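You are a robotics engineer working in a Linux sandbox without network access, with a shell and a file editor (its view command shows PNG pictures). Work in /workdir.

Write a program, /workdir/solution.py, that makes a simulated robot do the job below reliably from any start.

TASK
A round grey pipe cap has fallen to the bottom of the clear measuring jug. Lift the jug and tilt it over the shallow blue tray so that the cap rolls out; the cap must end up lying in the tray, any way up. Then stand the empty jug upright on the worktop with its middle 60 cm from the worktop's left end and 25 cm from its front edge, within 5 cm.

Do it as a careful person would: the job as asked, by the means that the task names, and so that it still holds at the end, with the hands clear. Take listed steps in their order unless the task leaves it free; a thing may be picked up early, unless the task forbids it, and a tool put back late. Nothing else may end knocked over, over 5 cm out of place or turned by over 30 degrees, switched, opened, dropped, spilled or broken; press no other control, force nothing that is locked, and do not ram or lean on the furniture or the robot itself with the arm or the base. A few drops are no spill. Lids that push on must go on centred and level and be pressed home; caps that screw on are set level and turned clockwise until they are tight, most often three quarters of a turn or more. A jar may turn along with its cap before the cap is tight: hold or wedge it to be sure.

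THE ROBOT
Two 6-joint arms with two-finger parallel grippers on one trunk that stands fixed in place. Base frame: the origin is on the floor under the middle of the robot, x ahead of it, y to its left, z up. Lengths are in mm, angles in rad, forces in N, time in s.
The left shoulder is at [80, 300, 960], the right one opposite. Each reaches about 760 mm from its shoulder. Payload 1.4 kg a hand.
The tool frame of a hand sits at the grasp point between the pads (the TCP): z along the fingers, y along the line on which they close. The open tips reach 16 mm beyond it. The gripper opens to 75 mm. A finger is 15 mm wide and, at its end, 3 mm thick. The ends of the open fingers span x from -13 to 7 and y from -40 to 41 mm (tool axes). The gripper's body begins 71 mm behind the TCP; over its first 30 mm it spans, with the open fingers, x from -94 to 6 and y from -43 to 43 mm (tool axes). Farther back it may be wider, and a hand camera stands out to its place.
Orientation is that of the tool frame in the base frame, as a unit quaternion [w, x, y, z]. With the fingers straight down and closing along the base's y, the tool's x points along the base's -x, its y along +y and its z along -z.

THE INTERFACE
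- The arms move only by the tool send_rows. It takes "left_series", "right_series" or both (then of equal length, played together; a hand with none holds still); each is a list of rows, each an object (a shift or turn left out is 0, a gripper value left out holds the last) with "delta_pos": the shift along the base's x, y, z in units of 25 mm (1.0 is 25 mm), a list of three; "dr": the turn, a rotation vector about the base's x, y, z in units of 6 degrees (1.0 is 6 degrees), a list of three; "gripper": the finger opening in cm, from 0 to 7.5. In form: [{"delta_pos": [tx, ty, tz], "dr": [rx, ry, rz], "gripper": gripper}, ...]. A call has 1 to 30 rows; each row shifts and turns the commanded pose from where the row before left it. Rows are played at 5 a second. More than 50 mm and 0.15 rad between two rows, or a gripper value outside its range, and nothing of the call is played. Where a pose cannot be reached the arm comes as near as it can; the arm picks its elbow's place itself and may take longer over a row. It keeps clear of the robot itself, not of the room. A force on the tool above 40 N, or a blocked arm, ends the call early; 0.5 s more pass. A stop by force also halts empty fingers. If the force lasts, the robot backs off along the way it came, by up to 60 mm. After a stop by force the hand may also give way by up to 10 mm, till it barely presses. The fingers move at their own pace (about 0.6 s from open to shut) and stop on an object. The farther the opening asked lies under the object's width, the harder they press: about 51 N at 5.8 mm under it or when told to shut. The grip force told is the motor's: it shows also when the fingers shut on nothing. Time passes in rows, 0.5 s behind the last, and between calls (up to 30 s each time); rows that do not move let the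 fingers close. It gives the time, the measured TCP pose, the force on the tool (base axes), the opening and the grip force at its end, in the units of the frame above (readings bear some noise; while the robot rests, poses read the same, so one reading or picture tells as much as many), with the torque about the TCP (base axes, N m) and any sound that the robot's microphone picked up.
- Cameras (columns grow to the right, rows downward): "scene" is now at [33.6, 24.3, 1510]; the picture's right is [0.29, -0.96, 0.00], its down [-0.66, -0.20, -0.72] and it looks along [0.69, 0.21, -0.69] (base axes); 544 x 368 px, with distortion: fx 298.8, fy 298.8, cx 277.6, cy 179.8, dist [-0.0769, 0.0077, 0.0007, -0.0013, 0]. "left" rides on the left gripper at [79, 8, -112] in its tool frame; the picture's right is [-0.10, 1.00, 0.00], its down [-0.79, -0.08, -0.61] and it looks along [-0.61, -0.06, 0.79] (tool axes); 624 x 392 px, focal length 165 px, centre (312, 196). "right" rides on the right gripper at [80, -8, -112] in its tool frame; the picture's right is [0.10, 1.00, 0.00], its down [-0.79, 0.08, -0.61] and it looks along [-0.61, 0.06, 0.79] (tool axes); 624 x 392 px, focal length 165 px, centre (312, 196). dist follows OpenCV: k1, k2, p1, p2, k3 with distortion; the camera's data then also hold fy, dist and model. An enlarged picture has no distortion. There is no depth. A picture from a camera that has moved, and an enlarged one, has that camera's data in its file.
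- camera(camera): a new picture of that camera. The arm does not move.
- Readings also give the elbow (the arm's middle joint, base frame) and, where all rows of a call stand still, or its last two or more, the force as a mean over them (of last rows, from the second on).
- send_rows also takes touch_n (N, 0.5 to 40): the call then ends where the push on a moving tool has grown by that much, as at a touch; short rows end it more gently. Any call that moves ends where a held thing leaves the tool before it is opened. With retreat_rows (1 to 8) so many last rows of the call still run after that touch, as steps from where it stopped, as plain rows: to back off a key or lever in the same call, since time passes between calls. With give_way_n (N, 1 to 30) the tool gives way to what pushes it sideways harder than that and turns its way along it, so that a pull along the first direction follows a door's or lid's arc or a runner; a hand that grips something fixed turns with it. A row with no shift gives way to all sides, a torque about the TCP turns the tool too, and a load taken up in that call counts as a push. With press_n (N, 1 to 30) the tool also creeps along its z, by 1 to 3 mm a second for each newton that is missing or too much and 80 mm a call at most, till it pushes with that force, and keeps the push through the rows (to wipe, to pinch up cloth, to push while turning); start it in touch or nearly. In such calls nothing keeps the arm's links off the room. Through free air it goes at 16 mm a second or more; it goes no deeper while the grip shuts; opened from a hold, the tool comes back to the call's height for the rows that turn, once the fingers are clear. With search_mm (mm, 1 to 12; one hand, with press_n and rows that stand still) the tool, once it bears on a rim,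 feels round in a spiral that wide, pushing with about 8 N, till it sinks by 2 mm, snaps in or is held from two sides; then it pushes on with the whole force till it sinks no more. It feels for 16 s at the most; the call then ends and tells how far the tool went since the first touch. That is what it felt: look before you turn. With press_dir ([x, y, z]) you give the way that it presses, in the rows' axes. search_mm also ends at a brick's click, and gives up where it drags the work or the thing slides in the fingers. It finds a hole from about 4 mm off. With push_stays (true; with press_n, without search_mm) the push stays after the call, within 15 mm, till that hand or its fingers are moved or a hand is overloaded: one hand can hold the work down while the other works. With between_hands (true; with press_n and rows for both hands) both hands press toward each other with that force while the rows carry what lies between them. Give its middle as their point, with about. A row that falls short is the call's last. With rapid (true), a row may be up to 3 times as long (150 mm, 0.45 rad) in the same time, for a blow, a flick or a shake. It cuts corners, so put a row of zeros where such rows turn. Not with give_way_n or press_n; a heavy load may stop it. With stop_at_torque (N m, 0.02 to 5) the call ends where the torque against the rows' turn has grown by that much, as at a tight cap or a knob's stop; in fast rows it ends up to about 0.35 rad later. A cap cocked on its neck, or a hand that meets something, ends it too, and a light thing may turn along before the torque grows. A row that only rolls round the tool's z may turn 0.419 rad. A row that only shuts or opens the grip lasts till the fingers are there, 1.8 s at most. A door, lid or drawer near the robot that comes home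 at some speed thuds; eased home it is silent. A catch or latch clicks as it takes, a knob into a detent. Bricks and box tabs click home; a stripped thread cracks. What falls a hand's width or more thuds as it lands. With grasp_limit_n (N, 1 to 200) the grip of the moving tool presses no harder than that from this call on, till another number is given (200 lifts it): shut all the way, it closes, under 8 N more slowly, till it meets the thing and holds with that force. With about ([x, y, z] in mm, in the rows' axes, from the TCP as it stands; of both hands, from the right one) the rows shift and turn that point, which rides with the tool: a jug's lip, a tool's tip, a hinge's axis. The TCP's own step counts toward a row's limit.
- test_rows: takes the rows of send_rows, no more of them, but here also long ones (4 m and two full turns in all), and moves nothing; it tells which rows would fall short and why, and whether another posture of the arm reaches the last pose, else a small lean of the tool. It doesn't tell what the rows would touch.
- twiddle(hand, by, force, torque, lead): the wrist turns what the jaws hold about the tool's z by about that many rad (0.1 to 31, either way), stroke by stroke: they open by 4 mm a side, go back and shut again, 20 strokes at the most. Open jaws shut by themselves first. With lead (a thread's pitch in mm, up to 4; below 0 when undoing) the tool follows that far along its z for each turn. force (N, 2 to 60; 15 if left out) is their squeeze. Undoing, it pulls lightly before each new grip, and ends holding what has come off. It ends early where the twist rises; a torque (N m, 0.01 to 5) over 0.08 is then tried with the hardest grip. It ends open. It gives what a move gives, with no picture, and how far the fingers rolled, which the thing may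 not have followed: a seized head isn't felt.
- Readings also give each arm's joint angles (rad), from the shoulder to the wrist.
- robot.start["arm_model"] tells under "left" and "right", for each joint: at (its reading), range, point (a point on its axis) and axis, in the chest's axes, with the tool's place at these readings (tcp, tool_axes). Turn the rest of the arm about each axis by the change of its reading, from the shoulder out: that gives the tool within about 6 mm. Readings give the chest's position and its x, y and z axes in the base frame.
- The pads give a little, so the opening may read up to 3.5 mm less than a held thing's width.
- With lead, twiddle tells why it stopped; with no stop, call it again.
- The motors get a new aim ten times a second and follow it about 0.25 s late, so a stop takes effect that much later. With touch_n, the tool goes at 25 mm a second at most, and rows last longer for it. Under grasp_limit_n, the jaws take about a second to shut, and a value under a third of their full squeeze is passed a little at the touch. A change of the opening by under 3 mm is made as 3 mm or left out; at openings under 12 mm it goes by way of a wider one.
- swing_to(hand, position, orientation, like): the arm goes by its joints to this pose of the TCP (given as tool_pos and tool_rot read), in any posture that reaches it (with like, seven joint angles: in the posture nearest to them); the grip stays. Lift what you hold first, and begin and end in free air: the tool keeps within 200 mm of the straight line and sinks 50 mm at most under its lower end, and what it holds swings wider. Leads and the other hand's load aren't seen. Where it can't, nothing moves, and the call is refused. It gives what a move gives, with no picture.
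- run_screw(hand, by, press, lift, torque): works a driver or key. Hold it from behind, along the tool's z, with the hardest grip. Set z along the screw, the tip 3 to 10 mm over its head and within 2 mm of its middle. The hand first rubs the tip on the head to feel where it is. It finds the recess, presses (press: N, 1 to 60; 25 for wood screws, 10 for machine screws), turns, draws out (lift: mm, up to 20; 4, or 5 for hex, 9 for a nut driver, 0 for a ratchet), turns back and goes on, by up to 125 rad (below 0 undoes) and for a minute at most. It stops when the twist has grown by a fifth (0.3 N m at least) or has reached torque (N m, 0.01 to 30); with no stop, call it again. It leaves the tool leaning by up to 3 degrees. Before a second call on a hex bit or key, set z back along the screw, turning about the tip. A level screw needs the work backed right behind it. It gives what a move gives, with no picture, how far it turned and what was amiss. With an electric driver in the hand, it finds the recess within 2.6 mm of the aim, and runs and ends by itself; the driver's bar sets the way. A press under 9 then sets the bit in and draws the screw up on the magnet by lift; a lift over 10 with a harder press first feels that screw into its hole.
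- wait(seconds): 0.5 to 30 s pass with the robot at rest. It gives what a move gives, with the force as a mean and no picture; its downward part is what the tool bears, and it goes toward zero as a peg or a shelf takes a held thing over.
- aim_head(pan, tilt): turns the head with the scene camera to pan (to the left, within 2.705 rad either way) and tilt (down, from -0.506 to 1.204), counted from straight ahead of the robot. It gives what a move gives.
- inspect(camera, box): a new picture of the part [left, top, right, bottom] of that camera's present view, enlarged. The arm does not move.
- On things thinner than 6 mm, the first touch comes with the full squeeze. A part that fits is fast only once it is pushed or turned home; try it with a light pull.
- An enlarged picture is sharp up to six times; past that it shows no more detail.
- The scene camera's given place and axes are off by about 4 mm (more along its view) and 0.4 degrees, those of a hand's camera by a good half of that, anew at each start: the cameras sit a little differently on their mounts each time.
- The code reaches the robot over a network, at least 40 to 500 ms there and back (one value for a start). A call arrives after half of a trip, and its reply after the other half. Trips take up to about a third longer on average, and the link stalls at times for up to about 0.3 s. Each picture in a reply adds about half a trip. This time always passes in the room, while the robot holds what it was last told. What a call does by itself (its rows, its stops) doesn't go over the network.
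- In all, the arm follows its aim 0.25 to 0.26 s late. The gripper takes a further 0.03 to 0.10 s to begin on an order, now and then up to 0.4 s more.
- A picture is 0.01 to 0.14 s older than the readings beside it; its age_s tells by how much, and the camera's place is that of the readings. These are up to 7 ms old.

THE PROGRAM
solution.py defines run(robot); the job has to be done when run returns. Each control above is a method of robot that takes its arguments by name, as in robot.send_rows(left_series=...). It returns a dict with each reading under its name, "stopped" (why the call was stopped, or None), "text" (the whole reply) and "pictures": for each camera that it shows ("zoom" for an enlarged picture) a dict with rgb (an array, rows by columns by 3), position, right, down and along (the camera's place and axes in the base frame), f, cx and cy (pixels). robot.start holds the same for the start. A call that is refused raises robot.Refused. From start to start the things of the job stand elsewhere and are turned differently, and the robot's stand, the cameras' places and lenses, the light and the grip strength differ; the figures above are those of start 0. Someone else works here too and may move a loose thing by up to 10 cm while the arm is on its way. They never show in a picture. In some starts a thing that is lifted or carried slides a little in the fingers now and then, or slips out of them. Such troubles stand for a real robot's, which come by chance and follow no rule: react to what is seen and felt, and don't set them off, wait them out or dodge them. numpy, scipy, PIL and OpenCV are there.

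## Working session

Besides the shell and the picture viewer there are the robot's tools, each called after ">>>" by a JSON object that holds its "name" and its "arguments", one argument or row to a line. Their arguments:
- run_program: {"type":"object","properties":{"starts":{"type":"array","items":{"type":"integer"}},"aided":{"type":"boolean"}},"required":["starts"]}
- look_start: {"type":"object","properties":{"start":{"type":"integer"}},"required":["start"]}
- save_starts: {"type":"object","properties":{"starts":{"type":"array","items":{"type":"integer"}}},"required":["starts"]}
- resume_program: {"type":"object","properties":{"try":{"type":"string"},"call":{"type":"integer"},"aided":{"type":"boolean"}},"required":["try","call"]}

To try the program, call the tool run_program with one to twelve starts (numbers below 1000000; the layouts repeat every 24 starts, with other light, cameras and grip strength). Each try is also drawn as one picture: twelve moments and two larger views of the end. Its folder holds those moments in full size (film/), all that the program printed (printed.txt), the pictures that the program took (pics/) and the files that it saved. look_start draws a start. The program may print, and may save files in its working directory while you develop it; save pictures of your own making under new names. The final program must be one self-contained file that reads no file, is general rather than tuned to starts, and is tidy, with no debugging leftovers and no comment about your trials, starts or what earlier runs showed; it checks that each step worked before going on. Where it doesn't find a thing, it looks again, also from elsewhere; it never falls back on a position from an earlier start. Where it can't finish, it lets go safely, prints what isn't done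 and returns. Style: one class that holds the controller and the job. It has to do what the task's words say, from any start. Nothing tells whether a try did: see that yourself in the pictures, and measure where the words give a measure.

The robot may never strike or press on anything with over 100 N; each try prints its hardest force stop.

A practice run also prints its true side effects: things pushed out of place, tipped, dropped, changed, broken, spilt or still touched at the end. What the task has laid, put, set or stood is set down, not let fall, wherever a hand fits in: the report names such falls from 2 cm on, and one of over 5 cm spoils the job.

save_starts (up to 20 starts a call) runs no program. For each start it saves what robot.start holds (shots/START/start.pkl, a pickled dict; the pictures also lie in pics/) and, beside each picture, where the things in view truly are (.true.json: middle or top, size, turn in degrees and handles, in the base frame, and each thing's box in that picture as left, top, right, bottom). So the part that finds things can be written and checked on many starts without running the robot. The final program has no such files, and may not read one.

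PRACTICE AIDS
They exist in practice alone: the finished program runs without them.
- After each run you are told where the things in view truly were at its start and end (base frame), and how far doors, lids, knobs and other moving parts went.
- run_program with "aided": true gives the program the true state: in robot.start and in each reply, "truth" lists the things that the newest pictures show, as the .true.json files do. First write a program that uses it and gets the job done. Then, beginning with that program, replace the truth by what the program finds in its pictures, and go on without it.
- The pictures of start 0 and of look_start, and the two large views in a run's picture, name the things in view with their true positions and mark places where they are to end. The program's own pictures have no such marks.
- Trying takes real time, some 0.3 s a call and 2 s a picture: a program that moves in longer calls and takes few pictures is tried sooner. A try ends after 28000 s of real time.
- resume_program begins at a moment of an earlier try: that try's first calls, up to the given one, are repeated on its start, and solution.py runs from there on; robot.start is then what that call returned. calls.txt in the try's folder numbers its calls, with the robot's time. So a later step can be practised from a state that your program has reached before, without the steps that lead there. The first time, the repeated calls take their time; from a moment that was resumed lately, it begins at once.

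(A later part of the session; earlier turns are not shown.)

```bash
cd /workdir; cat dev/p_see.py dev/p_find.py
```

```text
    # ------------------------------------------------------------------ matching outlines to pictures

    @staticmethod
    def darkness(picture):
        """A map of the picture's dark grey parts, such as the hands."""
        brightest = picture["rgb"].max(2)
        return (brightest < 0.5 * np.percentile(brightest, 70)) & (np.ptp(picture["rgb"], axis=2) < 20)

    def edge_field(self, picture, blur):
        """The picture's gradients of log brightness, blanked around the hands."""
        hidden = cv2.dilate(self.darkness(picture).astype(np.uint8), np.ones((int(4 * blur) | 1,) * 2))
        gradients = np.gradient(cv2.GaussianBlur(np.log(picture["rgb"].mean(2) + 10), (0, 0), blur))
        return [gradient * blur * (1 - hidden) for gradient in gradients[::-1]]

    @staticmethod
    def agreement(field, pixels, normals):
        """From -1 to 1: how clearly an edge with this normal runs through each pixel."""
        across, down = (sample(gradient, pixels) for gradient in field)
        square = np.abs(across * normals[..., 0] + down * normals[..., 1])
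        askew = np.abs(down * normals[..., 0] - across * normals[..., 1])
        return (square - askew) / (square + askew + 0.012)

    @staticmethod
    def drawn(picture, outline, poses):
        """The pixels and normals of an outline's short pieces, for a thing in these poses."""
        curves = outline(place(inv(poses), picture["position"][None]))
        curves = [project(picture, place(poses, curve)) for curve in curves]
        middles = np.concatenate([(curve[..., 1:, :] + curve[..., :-1, :]) / 2 for curve in curves], -2)
        pieces = np.concatenate([np.diff(curve, axis=-2) for curve in curves], -2)
        return middles, unit(pieces[..., ::-1] * [1, -1] + 1e-9)

    def jug_outline(self, eye):
        """The jug's edges as curves in its frame, for an eye at that place."""
        angles = np.linspace(-np.pi, np.pi, 49)
        curves = [ring(-self.RIM_RADIUS - self.SPOUT * np.exp(-(angles / 0.3) ** 2), self.JUG_HEIGHT, angles)]
        facing = np.arctan2(eye[..., 1], eye[..., 0])
        half = np.arccos(np.clip((self.FOOT_RADIUS + self.TAPER * eye[..., 2]) / norm(eye[..., :2]), -1, 1))
        for radius, height in ((self.FOOT_RADIUS, 0.0), (self.FOOT_RADIUS + 0.7, 4.7)):
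            curves.append(ring(radius, height, facing + half * np.linspace(-0.9, 0.9, 15)))
        heights = np.linspace(5, 120, 17)
        for sign in (1, -1):
            curves.append(ring(self.FOOT_RADIUS - 1.3 + self.TAPER * heights, heights, facing + sign * half))
        for number, height in enumerate(self.MARKS):
            angles = rad([-110, -105, -100, -95][:2 + 2 * (number % 2)])
            curves.append(ring(self.FOOT_RADIUS + self.TAPER * height, height, angles))
        sight = np.cross(unit(np.gradient(self.HANDLE, axis=0)), self.HANDLE - eye)
        bulge = sight * self.HANDLE_HALF ** 2 / norm(sight * self.HANDLE_HALF)[..., None]
        tip = self.HANDLE[0] + np.array([[4, 0, -2.4], [1.6, 0, -4.7], [-1.6, 0, -4.7], [-4, 0, -2.4]])
        return curves + [self.HANDLE + bulge, self.HANDLE - bulge, tip]

    def match(self, picture, field, outline, poses):
        """How well the outline lies on the picture's edges in each of these poses."""
        return self.agreement(field, *self.drawn(picture, outline, poses)).mean(-1)

    def refine(self, picture, fields, outline, guess, pivot, spread, amounts):
        """Draw an outline onto the edges near it; amounts are in units of spread from the guess."""
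        for reach in (6, 5, 4, 3, 3, 2, 2, 2, 1.5, 1.5, 1.5, 1.5):
            field = fields[reach < 3]
            trials = nudged(guess, pivot, (amounts + 0.01 * np.eye(7, 6, -1)) * spread)
            pixels, normals = self.drawn(picture, outline, trials)
            offsets = np.linspace(-3, 3, 25) * reach
            probes = pixels[0, :, None] + offsets[:, None] * normals[0, :, None]
            weights = np.maximum(self.agreement(field, probes, normals[0, :, None]), 0) ** 4
            weights *= np.exp(-0.5 * (offsets / reach) ** 2)
            total = weights.sum(1)
            gaps = weights @ offsets / (total + 1e-9)
            slopes = ((pixels[1:] - pixels[0]) * normals[0]).sum(-1) / 0.01
            weighted = slopes * total / (total + 0.1) / (reach ** 2 + gaps ** 2)
            amounts = amounts + np.linalg.solve(weighted @ slopes.T + np.eye(6), 1.3 * weighted @ gaps - amounts)
        pose = nudged(guess, pivot, amounts * spread)
        return pose, self.match(picture, field, outline, pose)

    def fit(self, picture, outline, guess, pivot, spread, count=1500):
        """The best pose of a thing near the guess, and how well it matches.

        spread tells how far off the guess may be: three shifts, and three turns about the pivot.
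        """
        fields = [self.edge_field(picture, blur) for blur in (2.2, 1.0)]
        trials = 3 * qmc.Halton(6, seed=0).random(count) - 1.5
        scores = self.match(picture, fields[0], outline, nudged(guess, pivot, trials * spread))
        starts = [np.zeros(6), *trials[np.argsort(-scores)[:5]]]
        return max((self.refine(picture, fields, outline, guess, pivot, spread, start) for start in starts),
                   key=lambda found: found[1])

    # ------------------------------------------------------------------ finding things

    @staticmethod
    def blueness(picture):
        """A map from 0 to 1 of the picture's blue parts."""
        rgb = cv2.GaussianBlur(picture["rgb"].astype(np.float32), (0, 0), 1.0) + 5
        tint = np.log(rgb[..., 2] / rgb[..., 0])
        return np.clip((tint - np.percentile(tint, 30) - 0.2) / 0.2, 0, 1)

    def in_sight(self, picture, jug):
        """A map of the head's picture: 1 where neither a forearm nor the jug covers it."""
        bodies = [] if jug is None else [place(jug, self.JUG_HULL * [1.1, 1.1, 1.03])]
        girth = ring(48.0, 0.0, np.arange(12) * np.pi / 6) @ [picture[axis] for axis in ("right", "down", "along")]
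        for hand in self.HANDS:
            wrist = self.arm_angles(self.arms[hand], self.reading(hand))[2]
            bodies.append(np.vstack([wrist + girth, self.state[hand + "_elbow"] + girth]))
        seen = np.ones(picture["rgb"].shape[:2], np.uint8)
        for body in bodies:
            cv2.fillConvexPoly(seen, cv2.convexHull(project(picture, body).astype(np.int32)), 0)
        return seen.astype(float)

    def find_edge(self, picture, frames, stretch):
        """Of these frames, the one square to a long straight edge, moved along its x onto the first."""
        distances = np.arange(0, 800, 2.0)
        lines = np.stack(np.broadcast_arrays(distances[:, None], np.linspace(*stretch, 60), 0.0), -1)
        pixels = project(picture, place(frames, lines.reshape(-1, 3)))
        shade = sample(np.log(picture["rgb"].mean(2) + 10), pixels).reshape(len(frames), len(distances), -1)
        inner, outer = shade[:, :-4], shade[:, 4:]
        steps = np.abs(np.median((inner - outer) * (inner * outer > 0), -1))
        best = steps.max(1).argmax()
        clear = np.flatnonzero(steps[best] > 0.035)
        if not len(clear):
            raise self.Setback("the worktop's edges are not in sight")
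        return frames[best] @ shift(distances[clear[0] + steps[best, clear[0]:clear[0] + 5].argmax() + 2])

    def find_corner(self, picture):
        """The worktop's front left corner, sought outward from the tray."""
        frames = self.standing(*self.tray[:2, 3], rad(np.arange(170, 190.1, 0.25)))
        front = self.find_edge(picture, frames, (0, 450))
        left = self.find_edge(picture, front @ turn(Z, [-np.pi / 2]), (-520, -80))
        return left @ turn(Z, -np.pi / 2)

    def tray_match(self, picture, evidence, poses):
        """From -1 to 1 for each pose: whether the tray's outline has blue inside and none outside."""
        corners = np.pad(self.TRAY_HALF * [[1, 1], [-1, 1], [-1, -1], [1, -1]], ((0, 0), (0, 1)))
        shares = np.linspace(0.1, 0.9, 7)[:, None, None]
        edge = (corners + shares * (np.roll(corners, -1, 0) - corners)).reshape(-1, 3)
        outward = np.tile([Y, -X, -Y, X], (len(shares), 1))
        far_side = ((place(inv(poses), picture["position"][None]) - edge) * outward).sum(-1) < 0
        edge = edge + far_side[..., None] * self.TRAY_HEIGHT * Z
        return np.mean([np.sign(inset) * sample(evidence, project(picture, place(poses, edge - inset * outward)))
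                        for inset in (22, 10, 4, -4, -10, -22)], axis=(0, 2))

    def find_tray(self, picture, guess, reach, swing, jug=None):
        """The tray's best pose within so many mm and degrees of the guess, and how well it matches."""
        blue = self.blueness(picture)
        hands = cv2.morphologyEx((self.darkness(picture) * (blue < 0.5)).astype(np.uint8),
                                 cv2.MORPH_OPEN, np.ones((7, 7)))
        evidence = (2 * blue - 1) * self.in_sight(picture, jug) * (1 - cv2.dilate(hands, np.ones((5, 5))))
        best, offsets, angles = guess, np.arange(-reach, reach + 1, 10), np.arange(-swing, swing + 1, 10)
        for size in (8.0, 4.0, 2.0, 0.0):
            poses = best @ shift(z=-self.WORKTOP) @ self.spots(offsets, offsets, rad(angles))
            scores = self.tray_match(picture, evidence, poses) - norm(difference(guess, poses)[0]) / 2000
            best = poses[scores.argmax()]
            offsets = angles = np.linspace(-size, size, 5)
        return best, scores.max()

    def grey_in_tray(self, picture):
        """The area of the largest patch inside the tray that is not blue."""
        x, y = np.meshgrid(*(np.arange(6 - half, half - 5, 2.0) for half in self.TRAY_HALF))
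        pixels = project(picture, place(self.tray, np.stack([x, y, np.full_like(x, self.TRAY_HEIGHT)], -1)))
        grey = sample((1 - self.blueness(picture)) * self.in_sight(picture, self.jug), pixels) > 0.5
        solid = cv2.morphologyEx(grey.astype(np.uint8), cv2.MORPH_OPEN, np.ones((5, 5)))
        areas = cv2.connectedComponentsWithStats(solid)[2][1:, cv2.CC_STAT_AREA]
        return 4.0 * areas.max(initial=0)

    def cap_shade(self, picture, jug):
        """How much darker than its surroundings the corner of the tipped jug is where the cap rests."""
        patch = np.stack(np.meshgrid(np.linspace(-38, -14, 7), 0, np.linspace(12, 30, 5)), -1).reshape(-1, 3)
        shade = np.log(picture["rgb"].mean(2) + 10)
        corner, above, before = (np.median(sample(shade, project(picture, place(jug, patch + offset))))
                                 for offset in (0 * X, 51 * X, 40 * Z))
        return (above + before) / 2 - corner

    def blue_things(self, picture):
        """The ground plans (pose and half sides) of the blue things at the worktop's level."""
        x, y = np.meshgrid(np.arange(300, 1000, 4.0), np.arange(-800, 800, 4.0))
        ground = np.stack([x, y, np.full_like(x, self.WORKTOP + self.TRAY_HEIGHT / 2)], -1)
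        mask = sample(self.blueness(picture), project(picture, ground)) > 0.5
        count, labels = cv2.connectedComponents(mask.astype(np.uint8))
        patches = [ground[labels == label, :2] for label in range(1, count)]
        boxes = [cv2.minAreaRect(patch.astype(np.float32)) for patch in patches if len(patch) > 200]
        return [(self.standing(*middle, rad(angle)), np.array(sides) / 2) for middle, sides, angle in boxes]

    def find_jug(self, picture):
        """The likeliest pose of the standing jug anywhere on the worktop, and how well it matches."""
        field = self.edge_field(picture, 1.3)
        poses = self.corner @ shift(z=-self.WORKTOP) @ self.spots(np.arange(30, 480, 6), np.arange(-1000, -30, 6), 0)
        scores = self.match(picture, field, self.jug_outline, poses)
        offsets, found = np.arange(-6, 7, 3), []
        for _ in range(6):
            x, y = poses[scores.argmax(), :2, 3]
            scores[norm(poses[:, :2, 3] - [x, y]) < 30] = -1
            turned = self.spots(x + offsets, y + offsets, rad(np.arange(0, 360, 5)))
            matches = self.match(picture, field, self.jug_outline, turned)
            found.append((turned[matches.argmax()], matches.max()))
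        return max(found, key=lambda option: option[1])
```

```bash
cd /workdir; cat runs/009_start2/log.txt | cut -c1-200; ls runs/009_start2
```

```text
9 survey jug [ 535.3 -108.8] -89 (0.45) tray [539.7 136.6] 41 (1.00) goal [634.4 -96.7] grey 0  | J 530,-122,978/-90/0 C 530,-107,926/-90/0 T 533,137,916/40/0
GRIP ('right', 1)
18 sight 0.42 [ 116.6 -163.2   92.2   22.6   -2.1   -2.6] drift 1 [-2.4 -0.7]  | J 530,-122,978/-90/0 C 530,-107,926/-90/0 T 533,137,916/40/0
21 sight 0.34 [ 93.  -81.7  73.2  22.2  -0.8  -1.1] drift 1 [-3. -1.]  | J 530,-122,978/-90/0 C 530,-107,926/-90/0 T 533,137,916/40/0
24 sight 0.35 [ 96.6 -45.1  69.8  23.9   1.7   0.6] drift 1 [-2.8 -0.2]  | J 530,-122,978/-90/0 C 530,-107,926/-90/0 T 533,137,916/40/0
26 sight 0.36 [ 95.6 -39.   70.6  22.9   0.6   0.1] drift 1 [-2.8 -0.3]  | J 530,-122,978/-90/0 C 530,-107,926/-90/0 T 533,137,916/40/0
29 sight 0.36 [95.2 -0.7 71.4 22.5  0.9  0.5] drift 0 [-2.6 -0.6]  | J 532,-122,978/-88/0 C 531,-107,926/-88/0 T 533,137,916/40/0
31 hold 0.25 [96.9 -0.1 68.4 22.  -0.5  2.5]  w 9.5 tilt 2 lip 144 err [4. 1. 1.] | J 532,-121,979/-88/0 C 532,-106,926/-88/0 T 533,137,916/40/0
36 hold 0.28 [96.9 -0.6 70.1 22.2 -0.2  2.5]  w 9.5 tilt 0 lip 167 err [4. 1. 1.] | J 531,-123,999/-88/1 C 531,-108,946/-88/1 T 533,137,916/40/0
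36 hold 0.28 [97.  -0.6 71.3 22.6 -0.2  2.1]  w 9.5 tilt 1 lip 167 err [4. 1. 2.] | J 531,-123,998/-88/1 C 531,-108,946/-88/1 T 533,137,916/40/0
   pour 1.9 270 350
40   carry lead 18  w 9.5 tilt 2 lip 178 err [3. 2. 1.] | J 563,-30,1010/-87/1 C 563,-16,958/-87/1 T 533,137,916/40/0
41 tray True 1.00 [539.7 136.6]  w 9.5 tilt 0 lip 173 err [4. 3. 1.] | J 564,-29,1006/-88/0 C 564,-15,953/-88/0 T 533,137,916/40/0
41 hold 0.29 [97.  -0.1 69.9 22.1 -0.6  2.8]  w 9.5 tilt 1 lip 172 err [3. 3. 1.] | J 564,-29,1006/-88/0 C 564,-15,953/-88/0 T 533,137,916/40/0
45   tilt lead 15  w 9.5 tilt 28 lip 146 err [ 4.  2. -0.] | J 577,-24,1028/-81/27 C 573,-12,963/-88/27 T 533,137,916/40/0
48   tilt lead 17  w 9.5 tilt 56 lip 85 err [ 4.  1. -2.] | J 605,6,1024/-63/55 C 608,-12,960/-67/60 T 533,137,916/40/0
51   tilt lead 21  w 9.5 tilt 83 lip 44 err [ 2.  0. -0.] | J 619,75,1027/-14/82 C 648,41,978/-9/86 T 533,137,916/40/0
51 hold 0.29 [98.   0.3 73.  23.   0.   1.8]  w 9.5 tilt 82 lip 44 err [ 3. -2. -1.] | J 619,75,1027/-14/82 C 648,41,978/-9/86 T 533,137,916/40/0
   shade 0.127
51 tray True 0.81 [539.7 136.6]  w 9.5 tilt 82 lip 44 err [ 3. -2. -1.] | J 619,75,1027/-14/82 C 647,41,978/-9/86 T 533,137,916/40/0
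58   empty_out lead 13  w 9.5 tilt 95 lip 9 err [ 3. -2. -1.] | J 614,101,1009/118/95 C 657,68,972/154/100 T 533,137,916/40/0
73   empty_out lead 14  w 9.5 tilt 115 lip 4 err [ 3. -5. -0.] | J 592,138,1019/166/115 C 519,162,926/165/180 T 534,137,916/40/0
75 hold 0.32 [98.5  0.9 72.2 23.1 -0.2  1.8]  w 9.5 tilt 115 lip 3 err [ 3. -6. -1.] | J 592,138,1019/166/115 C 519,162,926/165/180 T 534,137,916/40/0
   shade -0.019
79   empty_out lead 38  w 9.5 tilt 114 lip 42 err [ 2. -6.  1.] | J 590,134,1055/159/114 C 519,162,926/165/180 T 534,137,916/40/0
82   tilt lead 14  w 9.2 tilt 92 lip 84 err [ 6. -5. -2.] | J 618,73,1081/145/92 C 519,162,926/165/180 T 534,137,916/40/0
85   tilt lead 25  w 9.2 tilt 59 lip 67 err [ 5. -4. -4.] | J 608,17,1015/-69/59 C 519,162,926/165/180 T 534,137,916/40/0
88   tilt lead 21  w 9.2 tilt 30 lip 141 err [ 5. -1. -4.] | J 578,-27,1031/-86/31 C 519,162,926/165/180 T 534,137,916/40/0
90   tilt lead 24  w 9.2 tilt 1 lip 189 err [ 3.  1. -1.] | J 562,-29,1025/-91/3 C 519,162,926/165/180 T 534,137,916/40/0
   spot [634.4 -88.7] -90
93   carry lead 15  w 8.8 tilt 2 lip 183 err [5. 1. 2.] | J 628,-105,1012/-91/5 C 519,162,926/165/180 T 534,137,916/40/0
94 hold 0.33 [97.4 -0.5 73.5 15.6  0.9  1.5]  w 8.5 tilt 8 lip 168 err [5. 1. 2.] | J 628,-105,1000/-91/8 C 519,162,926/165/180 T 534,137,916/40/0
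101   stand lead -5  w 8.5 tilt 1 lip 146 err [5. 2. 1.] | J 630,-107,979/-92/1 C 519,162,926/165/180 T 534,137,916/40/0
108   withdraw lead 1  | J 630,-107,978/-92/0 C 519,162,926/165/180 T 534,137,916/40/0
112 survey jug [636.6 -94.9] -92 (0.50) tray [539.9 137.5] 40 (0.99) goal [634.4 -96.7] grey 1836  | J 630,-107,978/-92/0 C 519,162,926/165/180 T 534,137,916/40/0
The cap is in the tray and the jug at its place.
calls.txt
data.pkl
film
film.png
log.txt
pics
printed.txt
solution.py
```

>>> {"name": "run_program", "arguments": {
  "starts": [14,15,16,17,18,19,20,21,22,23],
  "aided": true
}}

```text
start 14: the program ran to its end; ended at 177 s after 150 calls; force stops 0; side effects: none; picture: runs/010_start14/film.png
truly, at the start (base frame, mm): measuring jug middle [562.0, -165.0, 978.0], turned -90.0 degrees; blue parts tray middle [575.0, 198.0, 916.0], turned -54.0 degrees; long worktop top [740.0, -350.0, 906.0], turned -90.0 degrees; pipe end cap middle [562.0, -150.0, 926.0], turned -90.0 degrees; parts tray top [575.0, 198.0, 910.0], turned -54.0 degrees; microfibre cloth middle [688.0, -561.0, 922.0], its own corners [[732.0, -489.0, 909.0], [770.0, -584.0, 913.0], [706.0, -681.0, 922.0], [678.0, -515.0, 931.0]], 43% lying open; far left unit top drawer middle [716.0, 91.0, 759.0], slid to 0.0 (shut 0.0, open 420.0); inner left unit top drawer middle [707.0, -585.0, 759.0], slid to 0.0 (shut 0.0, open 420.0)
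truly, at the end (base frame, mm): measuring jug middle [730.0, -207.0, 978.0], turned -110.0 degrees; blue parts tray middle [576.0, 197.0, 916.0], turned -54.0 degrees; long worktop top [740.0, -350.0, 906.0], turned -90.0 degrees; pipe end cap middle [528.0, 225.0, 931.0], turned -137.0 degrees; parts tray top [576.0, 197.0, 910.0], turned -54.0 degrees; microfibre cloth middle [688.0, -561.0, 922.0], its own corners [[732.0, -489.0, 909.0], [770.0, -584.0, 913.0], [706.0, -681.0, 922.0], [678.0, -515.0, 931.0]], 43% lying open
truly, parts that move: far left unit top drawer slides from 0 (shut) to 420 (open) mm: 0 at the start, 0 to 0 on the way, 0 at the end; inner left unit top drawer slides from 0 (shut) to 420 (open) mm: 0 at the start, 0 to 0 on the way, 0 at the end
GRIP ('right', 1) | GRIP ('left', 1) | GRIP ('right', 1) | The cap is in the tray and the jug at its place.

start 15: the program ran to its end; ended at 143 s after 108 calls; force stops 0; side effects: none; picture: runs/010_start15/film.png
truly, at the start (base frame, mm): measuring jug middle [530.0, 15.0, 978.0], turned -90.0 degrees; blue parts tray middle [596.0, 203.0, 916.0], turned 1.0 degrees; long worktop top [640.0, -300.0, 906.0], turned -90.0 degrees; pipe end cap middle [530.0, 30.0, 926.0], turned -90.0 degrees; parts tray top [596.0, 203.0, 910.0], turned 1.0 degrees; microfibre cloth middle [588.0, -511.0, 922.0], its own corners [[632.0, -439.0, 909.0], [670.0, -534.0, 913.0], [606.0, -631.0, 922.0], [578.0, -465.0, 931.0]], 43% lying open; far left unit top drawer middle [616.0, 141.0, 759.0], slid to 0.0 (shut 0.0, open 420.0); inner left unit top drawer middle [607.0, -535.0, 759.0], slid to 0.0 (shut 0.0, open 420.0)
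truly, at the end (base frame, mm): measuring jug middle [634.0, -148.0, 978.0], turned -88.0 degrees; blue parts tray middle [596.0, 203.0, 916.0], turned 1.0 degrees; long worktop top [640.0, -300.0, 906.0], turned -90.0 degrees; pipe end cap middle [599.0, 207.0, 926.0], turned 92.0 degrees; parts tray top [596.0, 203.0, 910.0], turned 1.0 degrees; microfibre cloth middle [588.0, -511.0, 922.0], its own corners [[632.0, -439.0, 909.0], [670.0, -534.0, 913.0], [606.0, -631.0, 922.0], [578.0, -465.0, 931.0]], 43% lying open; inner left unit top drawer middle [607.0, -535.0, 759.0], slid to 0.0 (shut 0.0, open 420.0); far left unit top drawer middle [616.0, 141.0, 759.0], slid to 0.0 (shut 0.0, open 420.0)
truly, parts that move: far left unit top drawer slides from 0 (shut) to 420 (open) mm: 0 at the start, 0 to 0 on the way, 0 at the end; inner left unit top drawer slides from 0 (shut) to 420 (open) mm: 0 at the start, 0 to 0 on the way, 0 at the end
GRIP ('left', 1) | GRIP ('right', 1) | The cap is in the tray and the jug at its place.

start 16: the program ran to its end; ended at 99 s after 73 calls; force stops 0; side effects: none; picture: runs/010_start16/film.png
truly, at the start (base frame, mm): measuring jug middle [530.0, -158.0, 978.0], turned -90.0 degrees; blue parts tray middle [571.0, 74.0, 916.0], turned -96.0 degrees; long worktop top [640.0, -300.0, 906.0], turned -90.0 degrees; pipe end cap middle [530.0, -143.0, 926.0], turned -90.0 degrees; parts tray top [571.0, 74.0, 910.0], turned -96.0 degrees; microfibre cloth middle [588.0, -511.0, 922.0], its own corners [[632.0, -439.0, 909.0], [670.0, -534.0, 913.0], [606.0, -631.0, 922.0], [578.0, -465.0, 931.0]], 43% lying open; far left unit top drawer middle [616.0, 141.0, 759.0], slid to 0.0 (shut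 0.0, open 420.0); inner left unit top drawer middle [607.0, -535.0, 759.0], slid to 0.0 (shut 0.0, open 420.0)
truly, at the end (base frame, mm): measuring jug middle [621.0, -151.0, 978.0], turned -67.0 degrees; blue parts tray middle [573.0, 74.0, 916.0], turned -96.0 degrees; long worktop top [640.0, -300.0, 906.0], turned -90.0 degrees; pipe end cap middle [557.0, 112.0, 926.0], turned 175.0 degrees; parts tray top [573.0, 74.0, 910.0], turned -96.0 degrees; microfibre cloth middle [588.0, -511.0, 922.0], its own corners [[632.0, -439.0, 909.0], [670.0, -534.0, 913.0], [606.0, -631.0, 922.0], [578.0, -465.0, 931.0]], 43% lying open; inner left unit top drawer middle [607.0, -535.0, 759.0], slid to 0.0 (shut 0.0, open 420.0); far left unit top drawer middle [616.0, 141.0, 759.0], slid to 0.0 (shut 0.0, open 420.0)
truly, parts that move: far left unit top drawer slides from 0 (shut) to 420 (open) mm: 0 at the start, 0 to 0 on the way, 0 at the end; inner left unit top drawer slides from 0 (shut) to 420 (open) mm: 0 at the start, 0 to 0 on the way, 0 at the end
GRIP ('right', 1) | The cap is in the tray and the jug at its place.

start 17: the program ran to its end; ended at 99 s after 73 calls; force stops 0; side effects: none; picture: runs/010_start17/film.png
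truly, at the start (base frame, mm): measuring jug middle [530.0, -107.0, 978.0], turned -90.0 degrees; blue parts tray middle [486.0, 140.0, 916.0], turned 22.0 degrees; long worktop top [640.0, -250.0, 906.0], turned -90.0 degrees; pipe end cap middle [530.0, -92.0, 926.0], turned -90.0 degrees; parts tray top [486.0, 140.0, 910.0], turned 22.0 degrees; microfibre cloth middle [588.0, -461.0, 922.0], its own corners [[632.0, -389.0, 909.0], [670.0, -484.0, 913.0], [606.0, -581.0, 922.0], [578.0, -415.0, 931.0]], 43% lying open; far left unit top drawer middle [616.0, 191.0, 759.0], slid to 0.0 (shut 0.0, open 420.0); inner left unit top drawer middle [607.0, -485.0, 759.0], slid to 0.0 (shut 0.0, open 420.0)
truly, at the end (base frame, mm): measuring jug middle [623.0, -115.0, 978.0], turned -72.0 degrees; blue parts tray middle [485.0, 143.0, 916.0], turned 21.0 degrees; long worktop top [640.0, -250.0, 906.0], turned -90.0 degrees; pipe end cap middle [451.0, 148.0, 931.0], turned -128.0 degrees; parts tray top [485.0, 143.0, 910.0], turned 21.0 degrees; microfibre cloth middle [588.0, -461.0, 922.0], its own corners [[632.0, -389.0, 909.0], [670.0, -484.0, 913.0], [606.0, -581.0, 922.0], [578.0, -415.0, 931.0]], 43% lying open; far left unit top drawer middle [616.0, 191.0, 759.0], slid to 0.0 (shut 0.0, open 420.0); inner left unit top drawer middle [607.0, -485.0, 759.0], slid to 0.0 (shut 0.0, open 420.0)
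truly, parts that move: far left unit top drawer slides from 0 (shut) to 420 (open) mm: 0 at the start, 0 to 0 on the way, 0 at the end; inner left unit top drawer slides from 0 (shut) to 420 (open) mm: 0 at the start, 0 to 0 on the way, 0 at the end
GRIP ('right', 1) | The cap is in the tray and the jug at its place.

start 18: the program ran to its end; ended at 90 s after 69 calls; force stops 0; side effects: none; picture: runs/010_start18/film.png
truly, at the start (base frame, mm): measuring jug middle [530.0, -53.0, 978.0], turned -90.0 degrees; blue parts tray middle [499.0, 185.0, 916.0], turned 3.0 degrees; long worktop top [640.0, -200.0, 906.0], turned -90.0 degrees; pipe end cap middle [530.0, -38.0, 926.0], turned -90.0 degrees; parts tray top [499.0, 185.0, 910.0], turned 3.0 degrees; microfibre cloth middle [588.0, -411.0, 922.0], its own corners [[632.0, -339.0, 909.0], [670.0, -434.0, 913.0], [606.0, -531.0, 922.0], [578.0, -365.0, 931.0]], 43% lying open; far left unit top drawer middle [616.0, 241.0, 759.0], slid to 0.0 (shut 0.0, open 420.0); inner left unit top drawer middle [607.0, -435.0, 759.0], slid to 0.0 (shut 0.0, open 420.0); far left unit second drawer middle [615.0, 241.0, 565.0], slid to 0.0 (shut 0.0, open 420.0)
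truly, at the end (base frame, mm): measuring jug middle [628.0, -60.0, 978.0], turned -75.0 degrees; blue parts tray middle [504.0, 186.0, 916.0], turned 5.0 degrees; long worktop top [640.0, -200.0, 906.0], turned -90.0 degrees; pipe end cap middle [486.0, 194.0, 926.0], turned 176.0 degrees; parts tray top [504.0, 186.0, 910.0], turned 5.0 degrees; microfibre cloth middle [588.0, -411.0, 922.0], its own corners [[632.0, -339.0, 909.0], [670.0, -434.0, 913.0], [606.0, -531.0, 922.0], [578.0, -365.0, 931.0]], 43% lying open; far left unit top drawer middle [616.0, 241.0, 759.0], slid to 0.0 (shut 0.0, open 420.0); inner left unit top drawer middle [607.0, -435.0, 759.0], slid to 0.0 (shut 0.0, open 420.0)
truly, parts that move: far left unit top drawer slides from 0 (shut) to 420 (open) mm: 0 at the start, 0 to 0 on the way, 0 at the end; inner left unit top drawer slides from 0 (shut) to 420 (open) mm: 0 at the start, 0 to 0 on the way, 0 at the end; far left unit second drawer slides from 0 (shut) to 420 (open) mm: 0 at the start, 0 to 0 on the way, 0 at the end
GRIP ('right', 1) | The cap is in the tray and the jug at its place.

start 19: the program ran to its end; ended at 106 s after 73 calls; force stops 0; side effects: none; picture: runs/010_start19/film.png
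truly, at the start (base frame, mm): measuring jug middle [432.0, -65.0, 978.0], turned -90.0 degrees; blue parts tray middle [509.0, 286.0, 916.0], turned -134.0 degrees; long worktop top [640.0, -250.0, 906.0], turned -90.0 degrees; pipe end cap middle [432.0, -50.0, 926.0], turned -90.0 degrees; parts tray top [509.0, 286.0, 910.0], turned -134.0 degrees; microfibre cloth middle [588.0, -461.0, 922.0], its own corners [[632.0, -389.0, 909.0], [670.0, -484.0, 913.0], [606.0, -581.0, 922.0], [578.0, -415.0, 931.0]], 43% lying open; far left unit top drawer middle [616.0, 191.0, 759.0], slid to 0.0 (shut 0.0, open 420.0); inner left unit top drawer middle [607.0, -485.0, 759.0], slid to 0.0 (shut 0.0, open 420.0)
truly, at the end (base frame, mm): measuring jug middle [616.0, -98.0, 978.0], turned -143.0 degrees; blue parts tray middle [509.0, 286.0, 916.0], turned -134.0 degrees; long worktop top [640.0, -250.0, 906.0], turned -90.0 degrees; pipe end cap middle [531.0, 326.0, 926.0], turned -70.0 degrees; parts tray top [509.0, 286.0, 910.0], turned -134.0 degrees; microfibre cloth middle [588.0, -461.0, 922.0], its own corners [[632.0, -389.0, 909.0], [670.0, -484.0, 913.0], [606.0, -581.0, 922.0], [578.0, -415.0, 931.0]], 43% lying open; inner left unit top drawer middle [607.0, -485.0, 759.0], slid to 0.0 (shut 0.0, open 420.0); far left unit top drawer middle [616.0, 191.0, 759.0], slid to 0.0 (shut 0.0, open 420.0)
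truly, parts that move: far left unit top drawer slides from 0 (shut) to 420 (open) mm: 0 at the start, 0 to 0 on the way, 0 at the end; inner left unit top drawer slides from 0 (shut) to 420 (open) mm: 0 at the start, 0 to 0 on the way, 0 at the end
GRIP ('left', 1) | The cap is in the tray and the jug at its place.

start 20: the program ran to its end; ended at 161 s after 148 calls; force stops 0; side effects: none; picture: runs/010_start20/film.png
truly, at the start (base frame, mm): measuring jug middle [561.0, -165.0, 978.0], turned -90.0 degrees; blue parts tray middle [555.0, 203.0, 916.0], turned -141.0 degrees; long worktop top [740.0, -350.0, 906.0], turned -90.0 degrees; pipe end cap middle [561.0, -150.0, 926.0], turned -90.0 degrees; parts tray top [555.0, 203.0, 910.0], turned -141.0 degrees; microfibre cloth middle [688.0, -561.0, 922.0], its own corners [[732.0, -489.0, 909.0], [770.0, -584.0, 913.0], [706.0, -681.0, 922.0], [678.0, -515.0, 931.0]], 43% lying open; far left unit top drawer middle [716.0, 91.0, 759.0], slid to 0.0 (shut 0.0, open 420.0); inner left unit top drawer middle [707.0, -585.0, 759.0], slid to 0.0 (shut 0.0, open 420.0)
truly, at the end (base frame, mm): measuring jug middle [722.0, -197.0, 978.0], turned -105.0 degrees; blue parts tray middle [555.0, 203.0, 916.0], turned -141.0 degrees; long worktop top [740.0, -350.0, 906.0], turned -90.0 degrees; pipe end cap middle [578.0, 270.0, 931.0], turned -137.0 degrees; parts tray top [555.0, 203.0, 910.0], turned -141.0 degrees; microfibre cloth middle [688.0, -561.0, 922.0], its own corners [[732.0, -489.0, 909.0], [770.0, -584.0, 913.0], [706.0, -681.0, 922.0], [678.0, -515.0, 931.0]], 43% lying open
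truly, parts that move: far left unit top drawer slides from 0 (shut) to 420 (open) mm: 0 at the start, 0 to 0 on the way, 0 at the end; inner left unit top drawer slides from 0 (shut) to 420 (open) mm: 0 at the start, 0 to 0 on the way, 0 at the end
GRIP ('right', 1) | GRIP ('left', 1) | GRIP ('right', 1) | The cap is in the tray and the jug at its place.

start 21: the program ran to its end; ended at 116 s after 97 calls; force stops 0; side effects: none; picture: runs/010_start21/film.png
truly, at the start (base frame, mm): measuring jug middle [530.0, -40.0, 978.0], turned -90.0 degrees; blue parts tray middle [489.0, 242.0, 916.0], turned 115.0 degrees; long worktop top [640.0, -350.0, 906.0], turned -90.0 degrees; pipe end cap middle [530.0, -25.0, 926.0], turned -90.0 degrees; parts tray top [489.0, 242.0, 910.0], turned 115.0 degrees; microfibre cloth middle [588.0, -561.0, 922.0], its own corners [[632.0, -489.0, 909.0], [670.0, -584.0, 913.0], [606.0, -681.0, 922.0], [578.0, -515.0, 931.0]], 43% lying open; far left unit top drawer middle [616.0, 91.0, 759.0], slid to 0.0 (shut 0.0, open 420.0); inner left unit top drawer middle [607.0, -585.0, 759.0], slid to 0.0 (shut 0.0, open 420.0)
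truly, at the end (base frame, mm): measuring jug middle [629.0, -204.0, 978.0], turned -74.0 degrees; blue parts tray middle [489.0, 242.0, 916.0], turned 115.0 degrees; long worktop top [640.0, -350.0, 906.0], turned -90.0 degrees; pipe end cap middle [491.0, 220.0, 931.0], turned -178.0 degrees; parts tray top [489.0, 242.0, 910.0], turned 115.0 degrees; microfibre cloth middle [588.0, -561.0, 922.0], its own corners [[632.0, -489.0, 909.0], [670.0, -584.0, 913.0], [606.0, -681.0, 922.0], [578.0, -515.0, 931.0]], 43% lying open; far left unit top drawer middle [616.0, 91.0, 759.0], slid to 0.0 (shut 0.0, open 420.0); inner left unit top drawer middle [607.0, -585.0, 759.0], slid to 0.0 (shut 0.0, open 420.0)
truly, parts that move: far left unit top drawer slides from 0 (shut) to 420 (open) mm: 0 at the start, 0 to 0 on the way, 0 at the end; inner left unit top drawer slides from 0 (shut) to 420 (open) mm: 0 at the start, 0 to 0 on the way, 0 at the end; far left unit second drawer slides from 0 (shut) to 420 (open) mm: 0 at the start, 0 to 0 on the way, 0 at the end
GRIP ('left', 1) | GRIP ('right', 1) | Setback: the jug has left the fingers. | The cap is in the tray and the jug at its place.

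start 22: the program ran to its end; ended at 131 s after 112 calls; force stops 0; side effects: none; picture: runs/010_start22/film.png
truly, at the start (base frame, mm): measuring jug middle [530.0, -4.0, 978.0], turned -90.0 degrees; blue parts tray middle [573.0, 230.0, 916.0], turned 21.0 degrees; long worktop top [640.0, -350.0, 906.0], turned -90.0 degrees; pipe end cap middle [530.0, 11.0, 926.0], turned -90.0 degrees; parts tray top [573.0, 230.0, 910.0], turned 21.0 degrees; microfibre cloth middle [588.0, -561.0, 922.0], its own corners [[632.0, -489.0, 909.0], [670.0, -584.0, 913.0], [606.0, -681.0, 922.0], [578.0, -515.0, 931.0]], 43% lying open; far left unit top drawer middle [616.0, 91.0, 759.0], slid to 0.0 (shut 0.0, open 420.0); inner left unit top drawer middle [607.0, -585.0, 759.0], slid to 0.0 (shut 0.0, open 420.0)
truly, at the end (base frame, mm): measuring jug middle [626.0, -206.0, 978.0], turned -95.0 degrees; blue parts tray middle [572.0, 231.0, 916.0], turned 21.0 degrees; long worktop top [640.0, -350.0, 906.0], turned -90.0 degrees; pipe end cap middle [522.0, 191.0, 931.0], turned -86.0 degrees; parts tray top [572.0, 231.0, 910.0], turned 21.0 degrees; microfibre cloth middle [588.0, -561.0, 922.0], its own corners [[632.0, -489.0, 909.0], [670.0, -584.0, 913.0], [606.0, -681.0, 922.0], [578.0, -515.0, 931.0]], 43% lying open
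truly, parts that move: far left unit top drawer slides from 0 (shut) to 420 (open) mm: 0 at the start, 0 to 0 on the way, 0 at the end; inner left unit top drawer slides from 0 (shut) to 420 (open) mm: 0 at the start, 0 to 0 on the way, 0 at the end; far left unit second drawer slides from 0 (shut) to 420 (open) mm: 0 at the start, 0 to 0 on the way, 0 at the end
GRIP ('left', 1) | GRIP ('right', 1) | The cap is in the tray and the jug at its place.

start 23: the program ran to its end; ended at 179 s after 161 calls; force stops 0; side effects: none; picture: runs/010_start23/film.png
truly, at the start (base frame, mm): measuring jug middle [580.0, -5.0, 978.0], turned -90.0 degrees; blue parts tray middle [555.0, 266.0, 916.0], turned -134.0 degrees; long worktop top [690.0, -250.0, 906.0], turned -90.0 degrees; pipe end cap middle [580.0, 10.0, 926.0], turned -90.0 degrees; parts tray top [555.0, 266.0, 910.0], turned -134.0 degrees; microfibre cloth middle [638.0, -461.0, 922.0], its own corners [[682.0, -389.0, 909.0], [720.0, -484.0, 913.0], [656.0, -581.0, 922.0], [628.0, -415.0, 931.0]], 43% lying open; far left unit top drawer middle [666.0, 191.0, 759.0], slid to 0.0 (shut 0.0, open 420.0); inner left unit top drawer middle [657.0, -485.0, 759.0], slid to 0.0 (shut 0.0, open 420.0)
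truly, at the end (base frame, mm): measuring jug middle [676.0, -108.0, 978.0], turned -95.0 degrees; blue parts tray middle [552.0, 271.0, 916.0], turned -135.0 degrees; long worktop top [690.0, -250.0, 906.0], turned -90.0 degrees; pipe end cap middle [528.0, 265.0, 926.0], turned 121.0 degrees; parts tray top [552.0, 271.0, 910.0], turned -135.0 degrees; microfibre cloth middle [638.0, -461.0, 922.0], its own corners [[682.0, -389.0, 909.0], [720.0, -484.0, 913.0], [656.0, -581.0, 922.0], [628.0, -415.0, 931.0]], 43% lying open; inner left unit top drawer middle [657.0, -485.0, 759.0], slid to 0.0 (shut 0.0, open 420.0)
truly, parts that move: far left unit top drawer slides from 0 (shut) to 420 (open) mm: 0 at the start, 0 to 0 on the way, 0 at the end; inner left unit top drawer slides from 0 (shut) to 420 (open) mm: 0 at the start, 0 to 0 on the way, 0 at the end
GRIP ('right', 1) | GRIP ('left', 1) | GRIP ('right', 1) | The cap is in the tray and the jug at its place.
```

```bash
cd /workdir; cat runs/010_start21/log.txt | cut -c1-190; tail -30 runs/010_start21/calls.txt | cut -c1-200
```

```text
8 survey jug [524.5 -21.3] -90 (0.48) tray [484.9 245. ] -65 (1.00) goal [ 627.1 -193.6] grey 0  | J 530,-40,978/-90/0 C 530,-25,926/-90/0 T 489,242,916/115/0
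GRIP ('left', 1)
16 sight 0.41 [  91.5 -164.    88.    24.4   -0.5   -1.3] drift -10 [-0.9  1.5]  | J 530,-40,978/-90/0 C 530,-25,926/-90/0 T 489,242,916/115/0
18 sight 0.35 [102.7 -81.3  71.5  22.4  -1.9  -0.6] drift -9 [-1.8  1.2]  | J 530,-40,978/-90/0 C 530,-25,926/-90/0 T 489,242,916/115/0
20 sight 0.36 [ 96.  -43.5  70.9  23.3   2.   -0.6] drift -8 [-2.2  1.4]  | J 530,-40,978/-90/0 C 530,-25,926/-90/0 T 489,242,916/115/0
24 sight 0.36 [98.1  4.1 69.6 22.7 -0.4  0.1] drift -9 [-2.  1.]  | J 530,-40,978/-90/0 C 530,-25,926/-90/0 T 489,242,916/115/0
26 hold 0.30 [96.5  4.5 68.2 23.1 -1.3  1.2]  w 9.5 tilt 1 lip 145 err [-9. -2.  0.] | J 530,-40,979/-90/0 C 530,-25,926/-90/0 T 489,242,916/115/0
28 hold 0.29 [96.7  4.9 68.8 23.3 -1.8  1.8]  w 9.5 tilt 1 lip 170 err [-9. -2.  1.] | J 528,-39,1003/-90/1 C 527,-25,950/-90/1 T 489,242,916/115/0
28 hold 0.30 [96.8  5.3 68.2 23.1 -2.3  2.2]  w 9.5 tilt 1 lip 169 err [-9. -2.  1.] | J 528,-39,1003/-90/1 C 527,-25,950/-90/1 T 489,242,916/115/0
   pour 0.7 270 270
30   carry lead 22  w 9.5 tilt 2 lip 161 err [-8. -1.  1.] | J 496,35,993/-87/2 C 494,51,940/-87/2 T 489,242,916/115/0
32 tray True 0.45 [484.9 245. ]  w 9.5 tilt 0 lip 168 err [-9. -2.  1.] | J 495,38,1000/-87/1 C 494,53,948/-87/1 T 489,242,916/115/0
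32 hold 0.28 [96.4  3.8 69.2 23.1 -0.8  1.7]  w 9.5 tilt 1 lip 168 err [-9. -2.  1.] | J 495,38,1000/-87/1 C 494,53,948/-87/1 T 489,242,916/115/0
34   tilt lead 24  w 9.5 tilt 27 lip 146 err [-7. -2. -1.] | J 488,40,1027/-85/27 C 486,53,962/-88/27 T 489,242,916/115/0
37   tilt lead 28  w 9.5 tilt 56 lip 82 err [-5. -3. -2.] | J 488,66,1022/-80/57 C 485,47,958/-83/61 T 489,242,916/115/0
39   tilt lead 29  w 9.5 tilt 85 lip 42 err [-4. -5. -2.] | J 492,118,1030/-36/86 C 491,70,985/11/91 T 489,242,916/115/0
39 hold 0.33 [96.7  4.2 70.  24.1 -1.3  1.5]  w 9.5 tilt 85 lip 42 err [-4. -6. -2.] | J 492,118,1030/-36/86 C 491,70,985/11/91 T 489,242,916/115/0
   shade 0.192
39 tray True 0.27 [484.9 245. ]  w 9.5 tilt 85 lip 42 err [-4. -6. -2.] | J 492,118,1030/-36/86 C 491,70,985/11/91 T 489,242,916/115/0
44   empty_out lead 18  w 9.5 tilt 97 lip 16 err [-4. -6. -3.] | J 492,138,1019/59/98 C 488,82,984/93/103 T 489,242,916/115/0
53   empty_out lead 13  w 9.5 tilt 116 lip 13 err [-5. -6. -3.] | J 492,171,1031/79/117 C 491,220,931/-178/90 T 489,242,916/115/0
55 hold 0.34 [96.7  6.  69.  24.1 -2.5  2. ]  w 9.5 tilt 117 lip 12 err [-5. -6. -3.] | J 492,171,1031/79/117 C 491,220,931/-178/90 T 489,242,916/115/0
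   shade -0.010
58   empty_out lead 25  w 9.5 tilt 116 lip 54 err [-4. -6. -3.] | J 489,171,1072/73/117 C 491,220,931/-178/90 T 489,242,916/115/0
60   tilt lead 24  w 9.5 tilt 87 lip 67 err [-4. -7. -4.] | J 485,125,1060/-20/88 C 491,220,931/-178/90 T 489,242,916/115/0
62   tilt lead 19  w 9.5 tilt 58 lip 88 err [-4. -3. -2.] | J 487,69,1030/-80/58 C 491,220,931/-178/90 T 489,242,916/115/0
64   tilt lead 15  w 9.5 tilt 29 lip 142 err [-6. -2.  0.] | J 493,39,1027/-85/30 C 491,220,931/-178/90 T 489,242,916/115/0
67   tilt lead 12  w 9.5 tilt 1 lip 170 err [-9. -3.  3.] | J 497,38,1002/-87/1 C 491,220,931/-178/90 T 489,242,916/115/0
   spot [531.8  40. ] -100
68   carry lead 16  w 9.5 tilt 1 lip 167 err [-6. -1.  3.] | J 530,26,997/-95/0 C 491,220,931/-178/90 T 489,242,916/115/0
69 hold 0.31 [96.1  6.2 70.8 24.5 -1.8  2.3]  w 9.5 tilt 1 lip 167 err [-7. -1.  1.] | J 535,25,1000/-96/1 C 491,220,931/-178/90 T 489,242,916/115/0
72   stand lead -2  w 9.5 tilt 1 lip 145 err [-8. -1. -0.] | J 538,26,979/-96/0 C 491,220,931/-178/90 T 489,242,916/115/0
78   withdraw lead 6  | J 539,27,978/-97/0 C 491,220,931/-178/90 T 489,242,916/115/0
82 survey jug [535.   45.4] -96 (0.54) tray [485.6 245.4] -65 (1.00) goal [ 627.1 -193.6] grey 1688  | J 539,27,978/-97/0 C 491,220,931/-178/90 T 489,242,916/115/0
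GRIP ('right', 1)
89 sight 0.44 [ 101.4 -179.1   99.6   21.9   -1.5   -5.3] drift 2 [-5.6 -0.3]  | J 539,27,978/-97/0 C 491,220,931/-178/90 T 489,242,916/115/0
92 sight 0.36 [102.2 -80.4  71.1  22.2  -2.1  -0.8] drift 2 [-6.2 -0.4]  | J 539,27,978/-97/0 C 491,220,931/-178/90 T 489,242,916/115/0
94 sight 0.34 [ 96.7 -42.1  70.3  22.9   0.9   0.7] drift 2 [-5.8 -0.4]  | J 539,27,978/-97/0 C 491,220,931/-178/90 T 489,242,916/115/0
96 sight 0.32 [98.  -1.8 69.7 22.6  1.5 -0.4] drift 2 [-6.1 -0.9]  | J 540,27,978/-95/0 C 491,220,931/-178/90 T 489,242,916/115/0
98 hold 0.29 [92.8 -1.  70.8 22.8  0.   1.1]  w 9.2 tilt 1 lip 145 err [10. -4.  1.] | J 541,24,979/-95/1 C 491,220,931/-178/90 T 489,242,916/115/0
101 hold 0.27 [93.  -3.2 70.5 22.7  1.   1.4]  w 9.2 tilt 2 lip 164 err [11. -4.  2.] | J 541,23,997/-95/2 C 491,220,931/-178/90 T 489,242,916/115/0
   spot [ 628.5 -185.8] -100
103   carry lead 27  w 9.2 tilt 1 lip 172 err [10. -4.  2.] | J 566,-50,1004/-96/1 C 491,220,931/-178/90 T 489,242,916/115/0
105   carry lead 28  w 9.2 tilt 1 lip 170 err [ 9. -3.  1.] | J 593,-123,1002/-96/2 C 491,220,931/-178/90 T 489,242,916/115/0
107 !! the jug has left the fingers ['stopped in row 5 (right hand): the held thing left the tool; the commanded pose is now the measured one']  | J 629,-204,978/-74/0 C 491,220,931/-178/90 
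Setback: the jug has left the fingers.
111   withdraw lead -2  | J 629,-204,978/-74/0 C 491,220,931/-178/90 T 489,242,916/115/0
114 survey jug [ 617.9 -184.1] -74 (0.51) tray [485.5 246.4] -65 (1.00) goal [ 627.1 -193.6] grey 1684  | J 629,-204,978/-74/0 C 491,220,931/-178/90 T 489,242,916/115/0
The cap is in the tray and the jug at its place.
68 84.4 s inspect
69 86.2 s send_rows
70 89.0 s send_rows
71 89.1 s camera
72 89.2 s inspect
73 91.5 s send_rows
74 91.6 s camera
75 93.7 s send_rows
76 93.8 s camera
77 96.3 s send_rows
78 96.4 s camera
79 98.1 s send_rows
80 98.2 s camera
81 100.1 s send_rows
82 101.3 s send_rows
83 101.4 s camera
84 103.3 s send_rows
85 104.9 s send_rows
86 107.1 s send_rows
87 110.8 s send_rows
88 112.6 s send_rows
89 113.8 s aim_head
90 114.0 s camera
91 114.1 s inspect
92 114.3 s camera
93 114.5 s inspect
94 115.3 s camera
95 115.5 s inspect
96 115.8 s camera
97 116.0 s inspect
```

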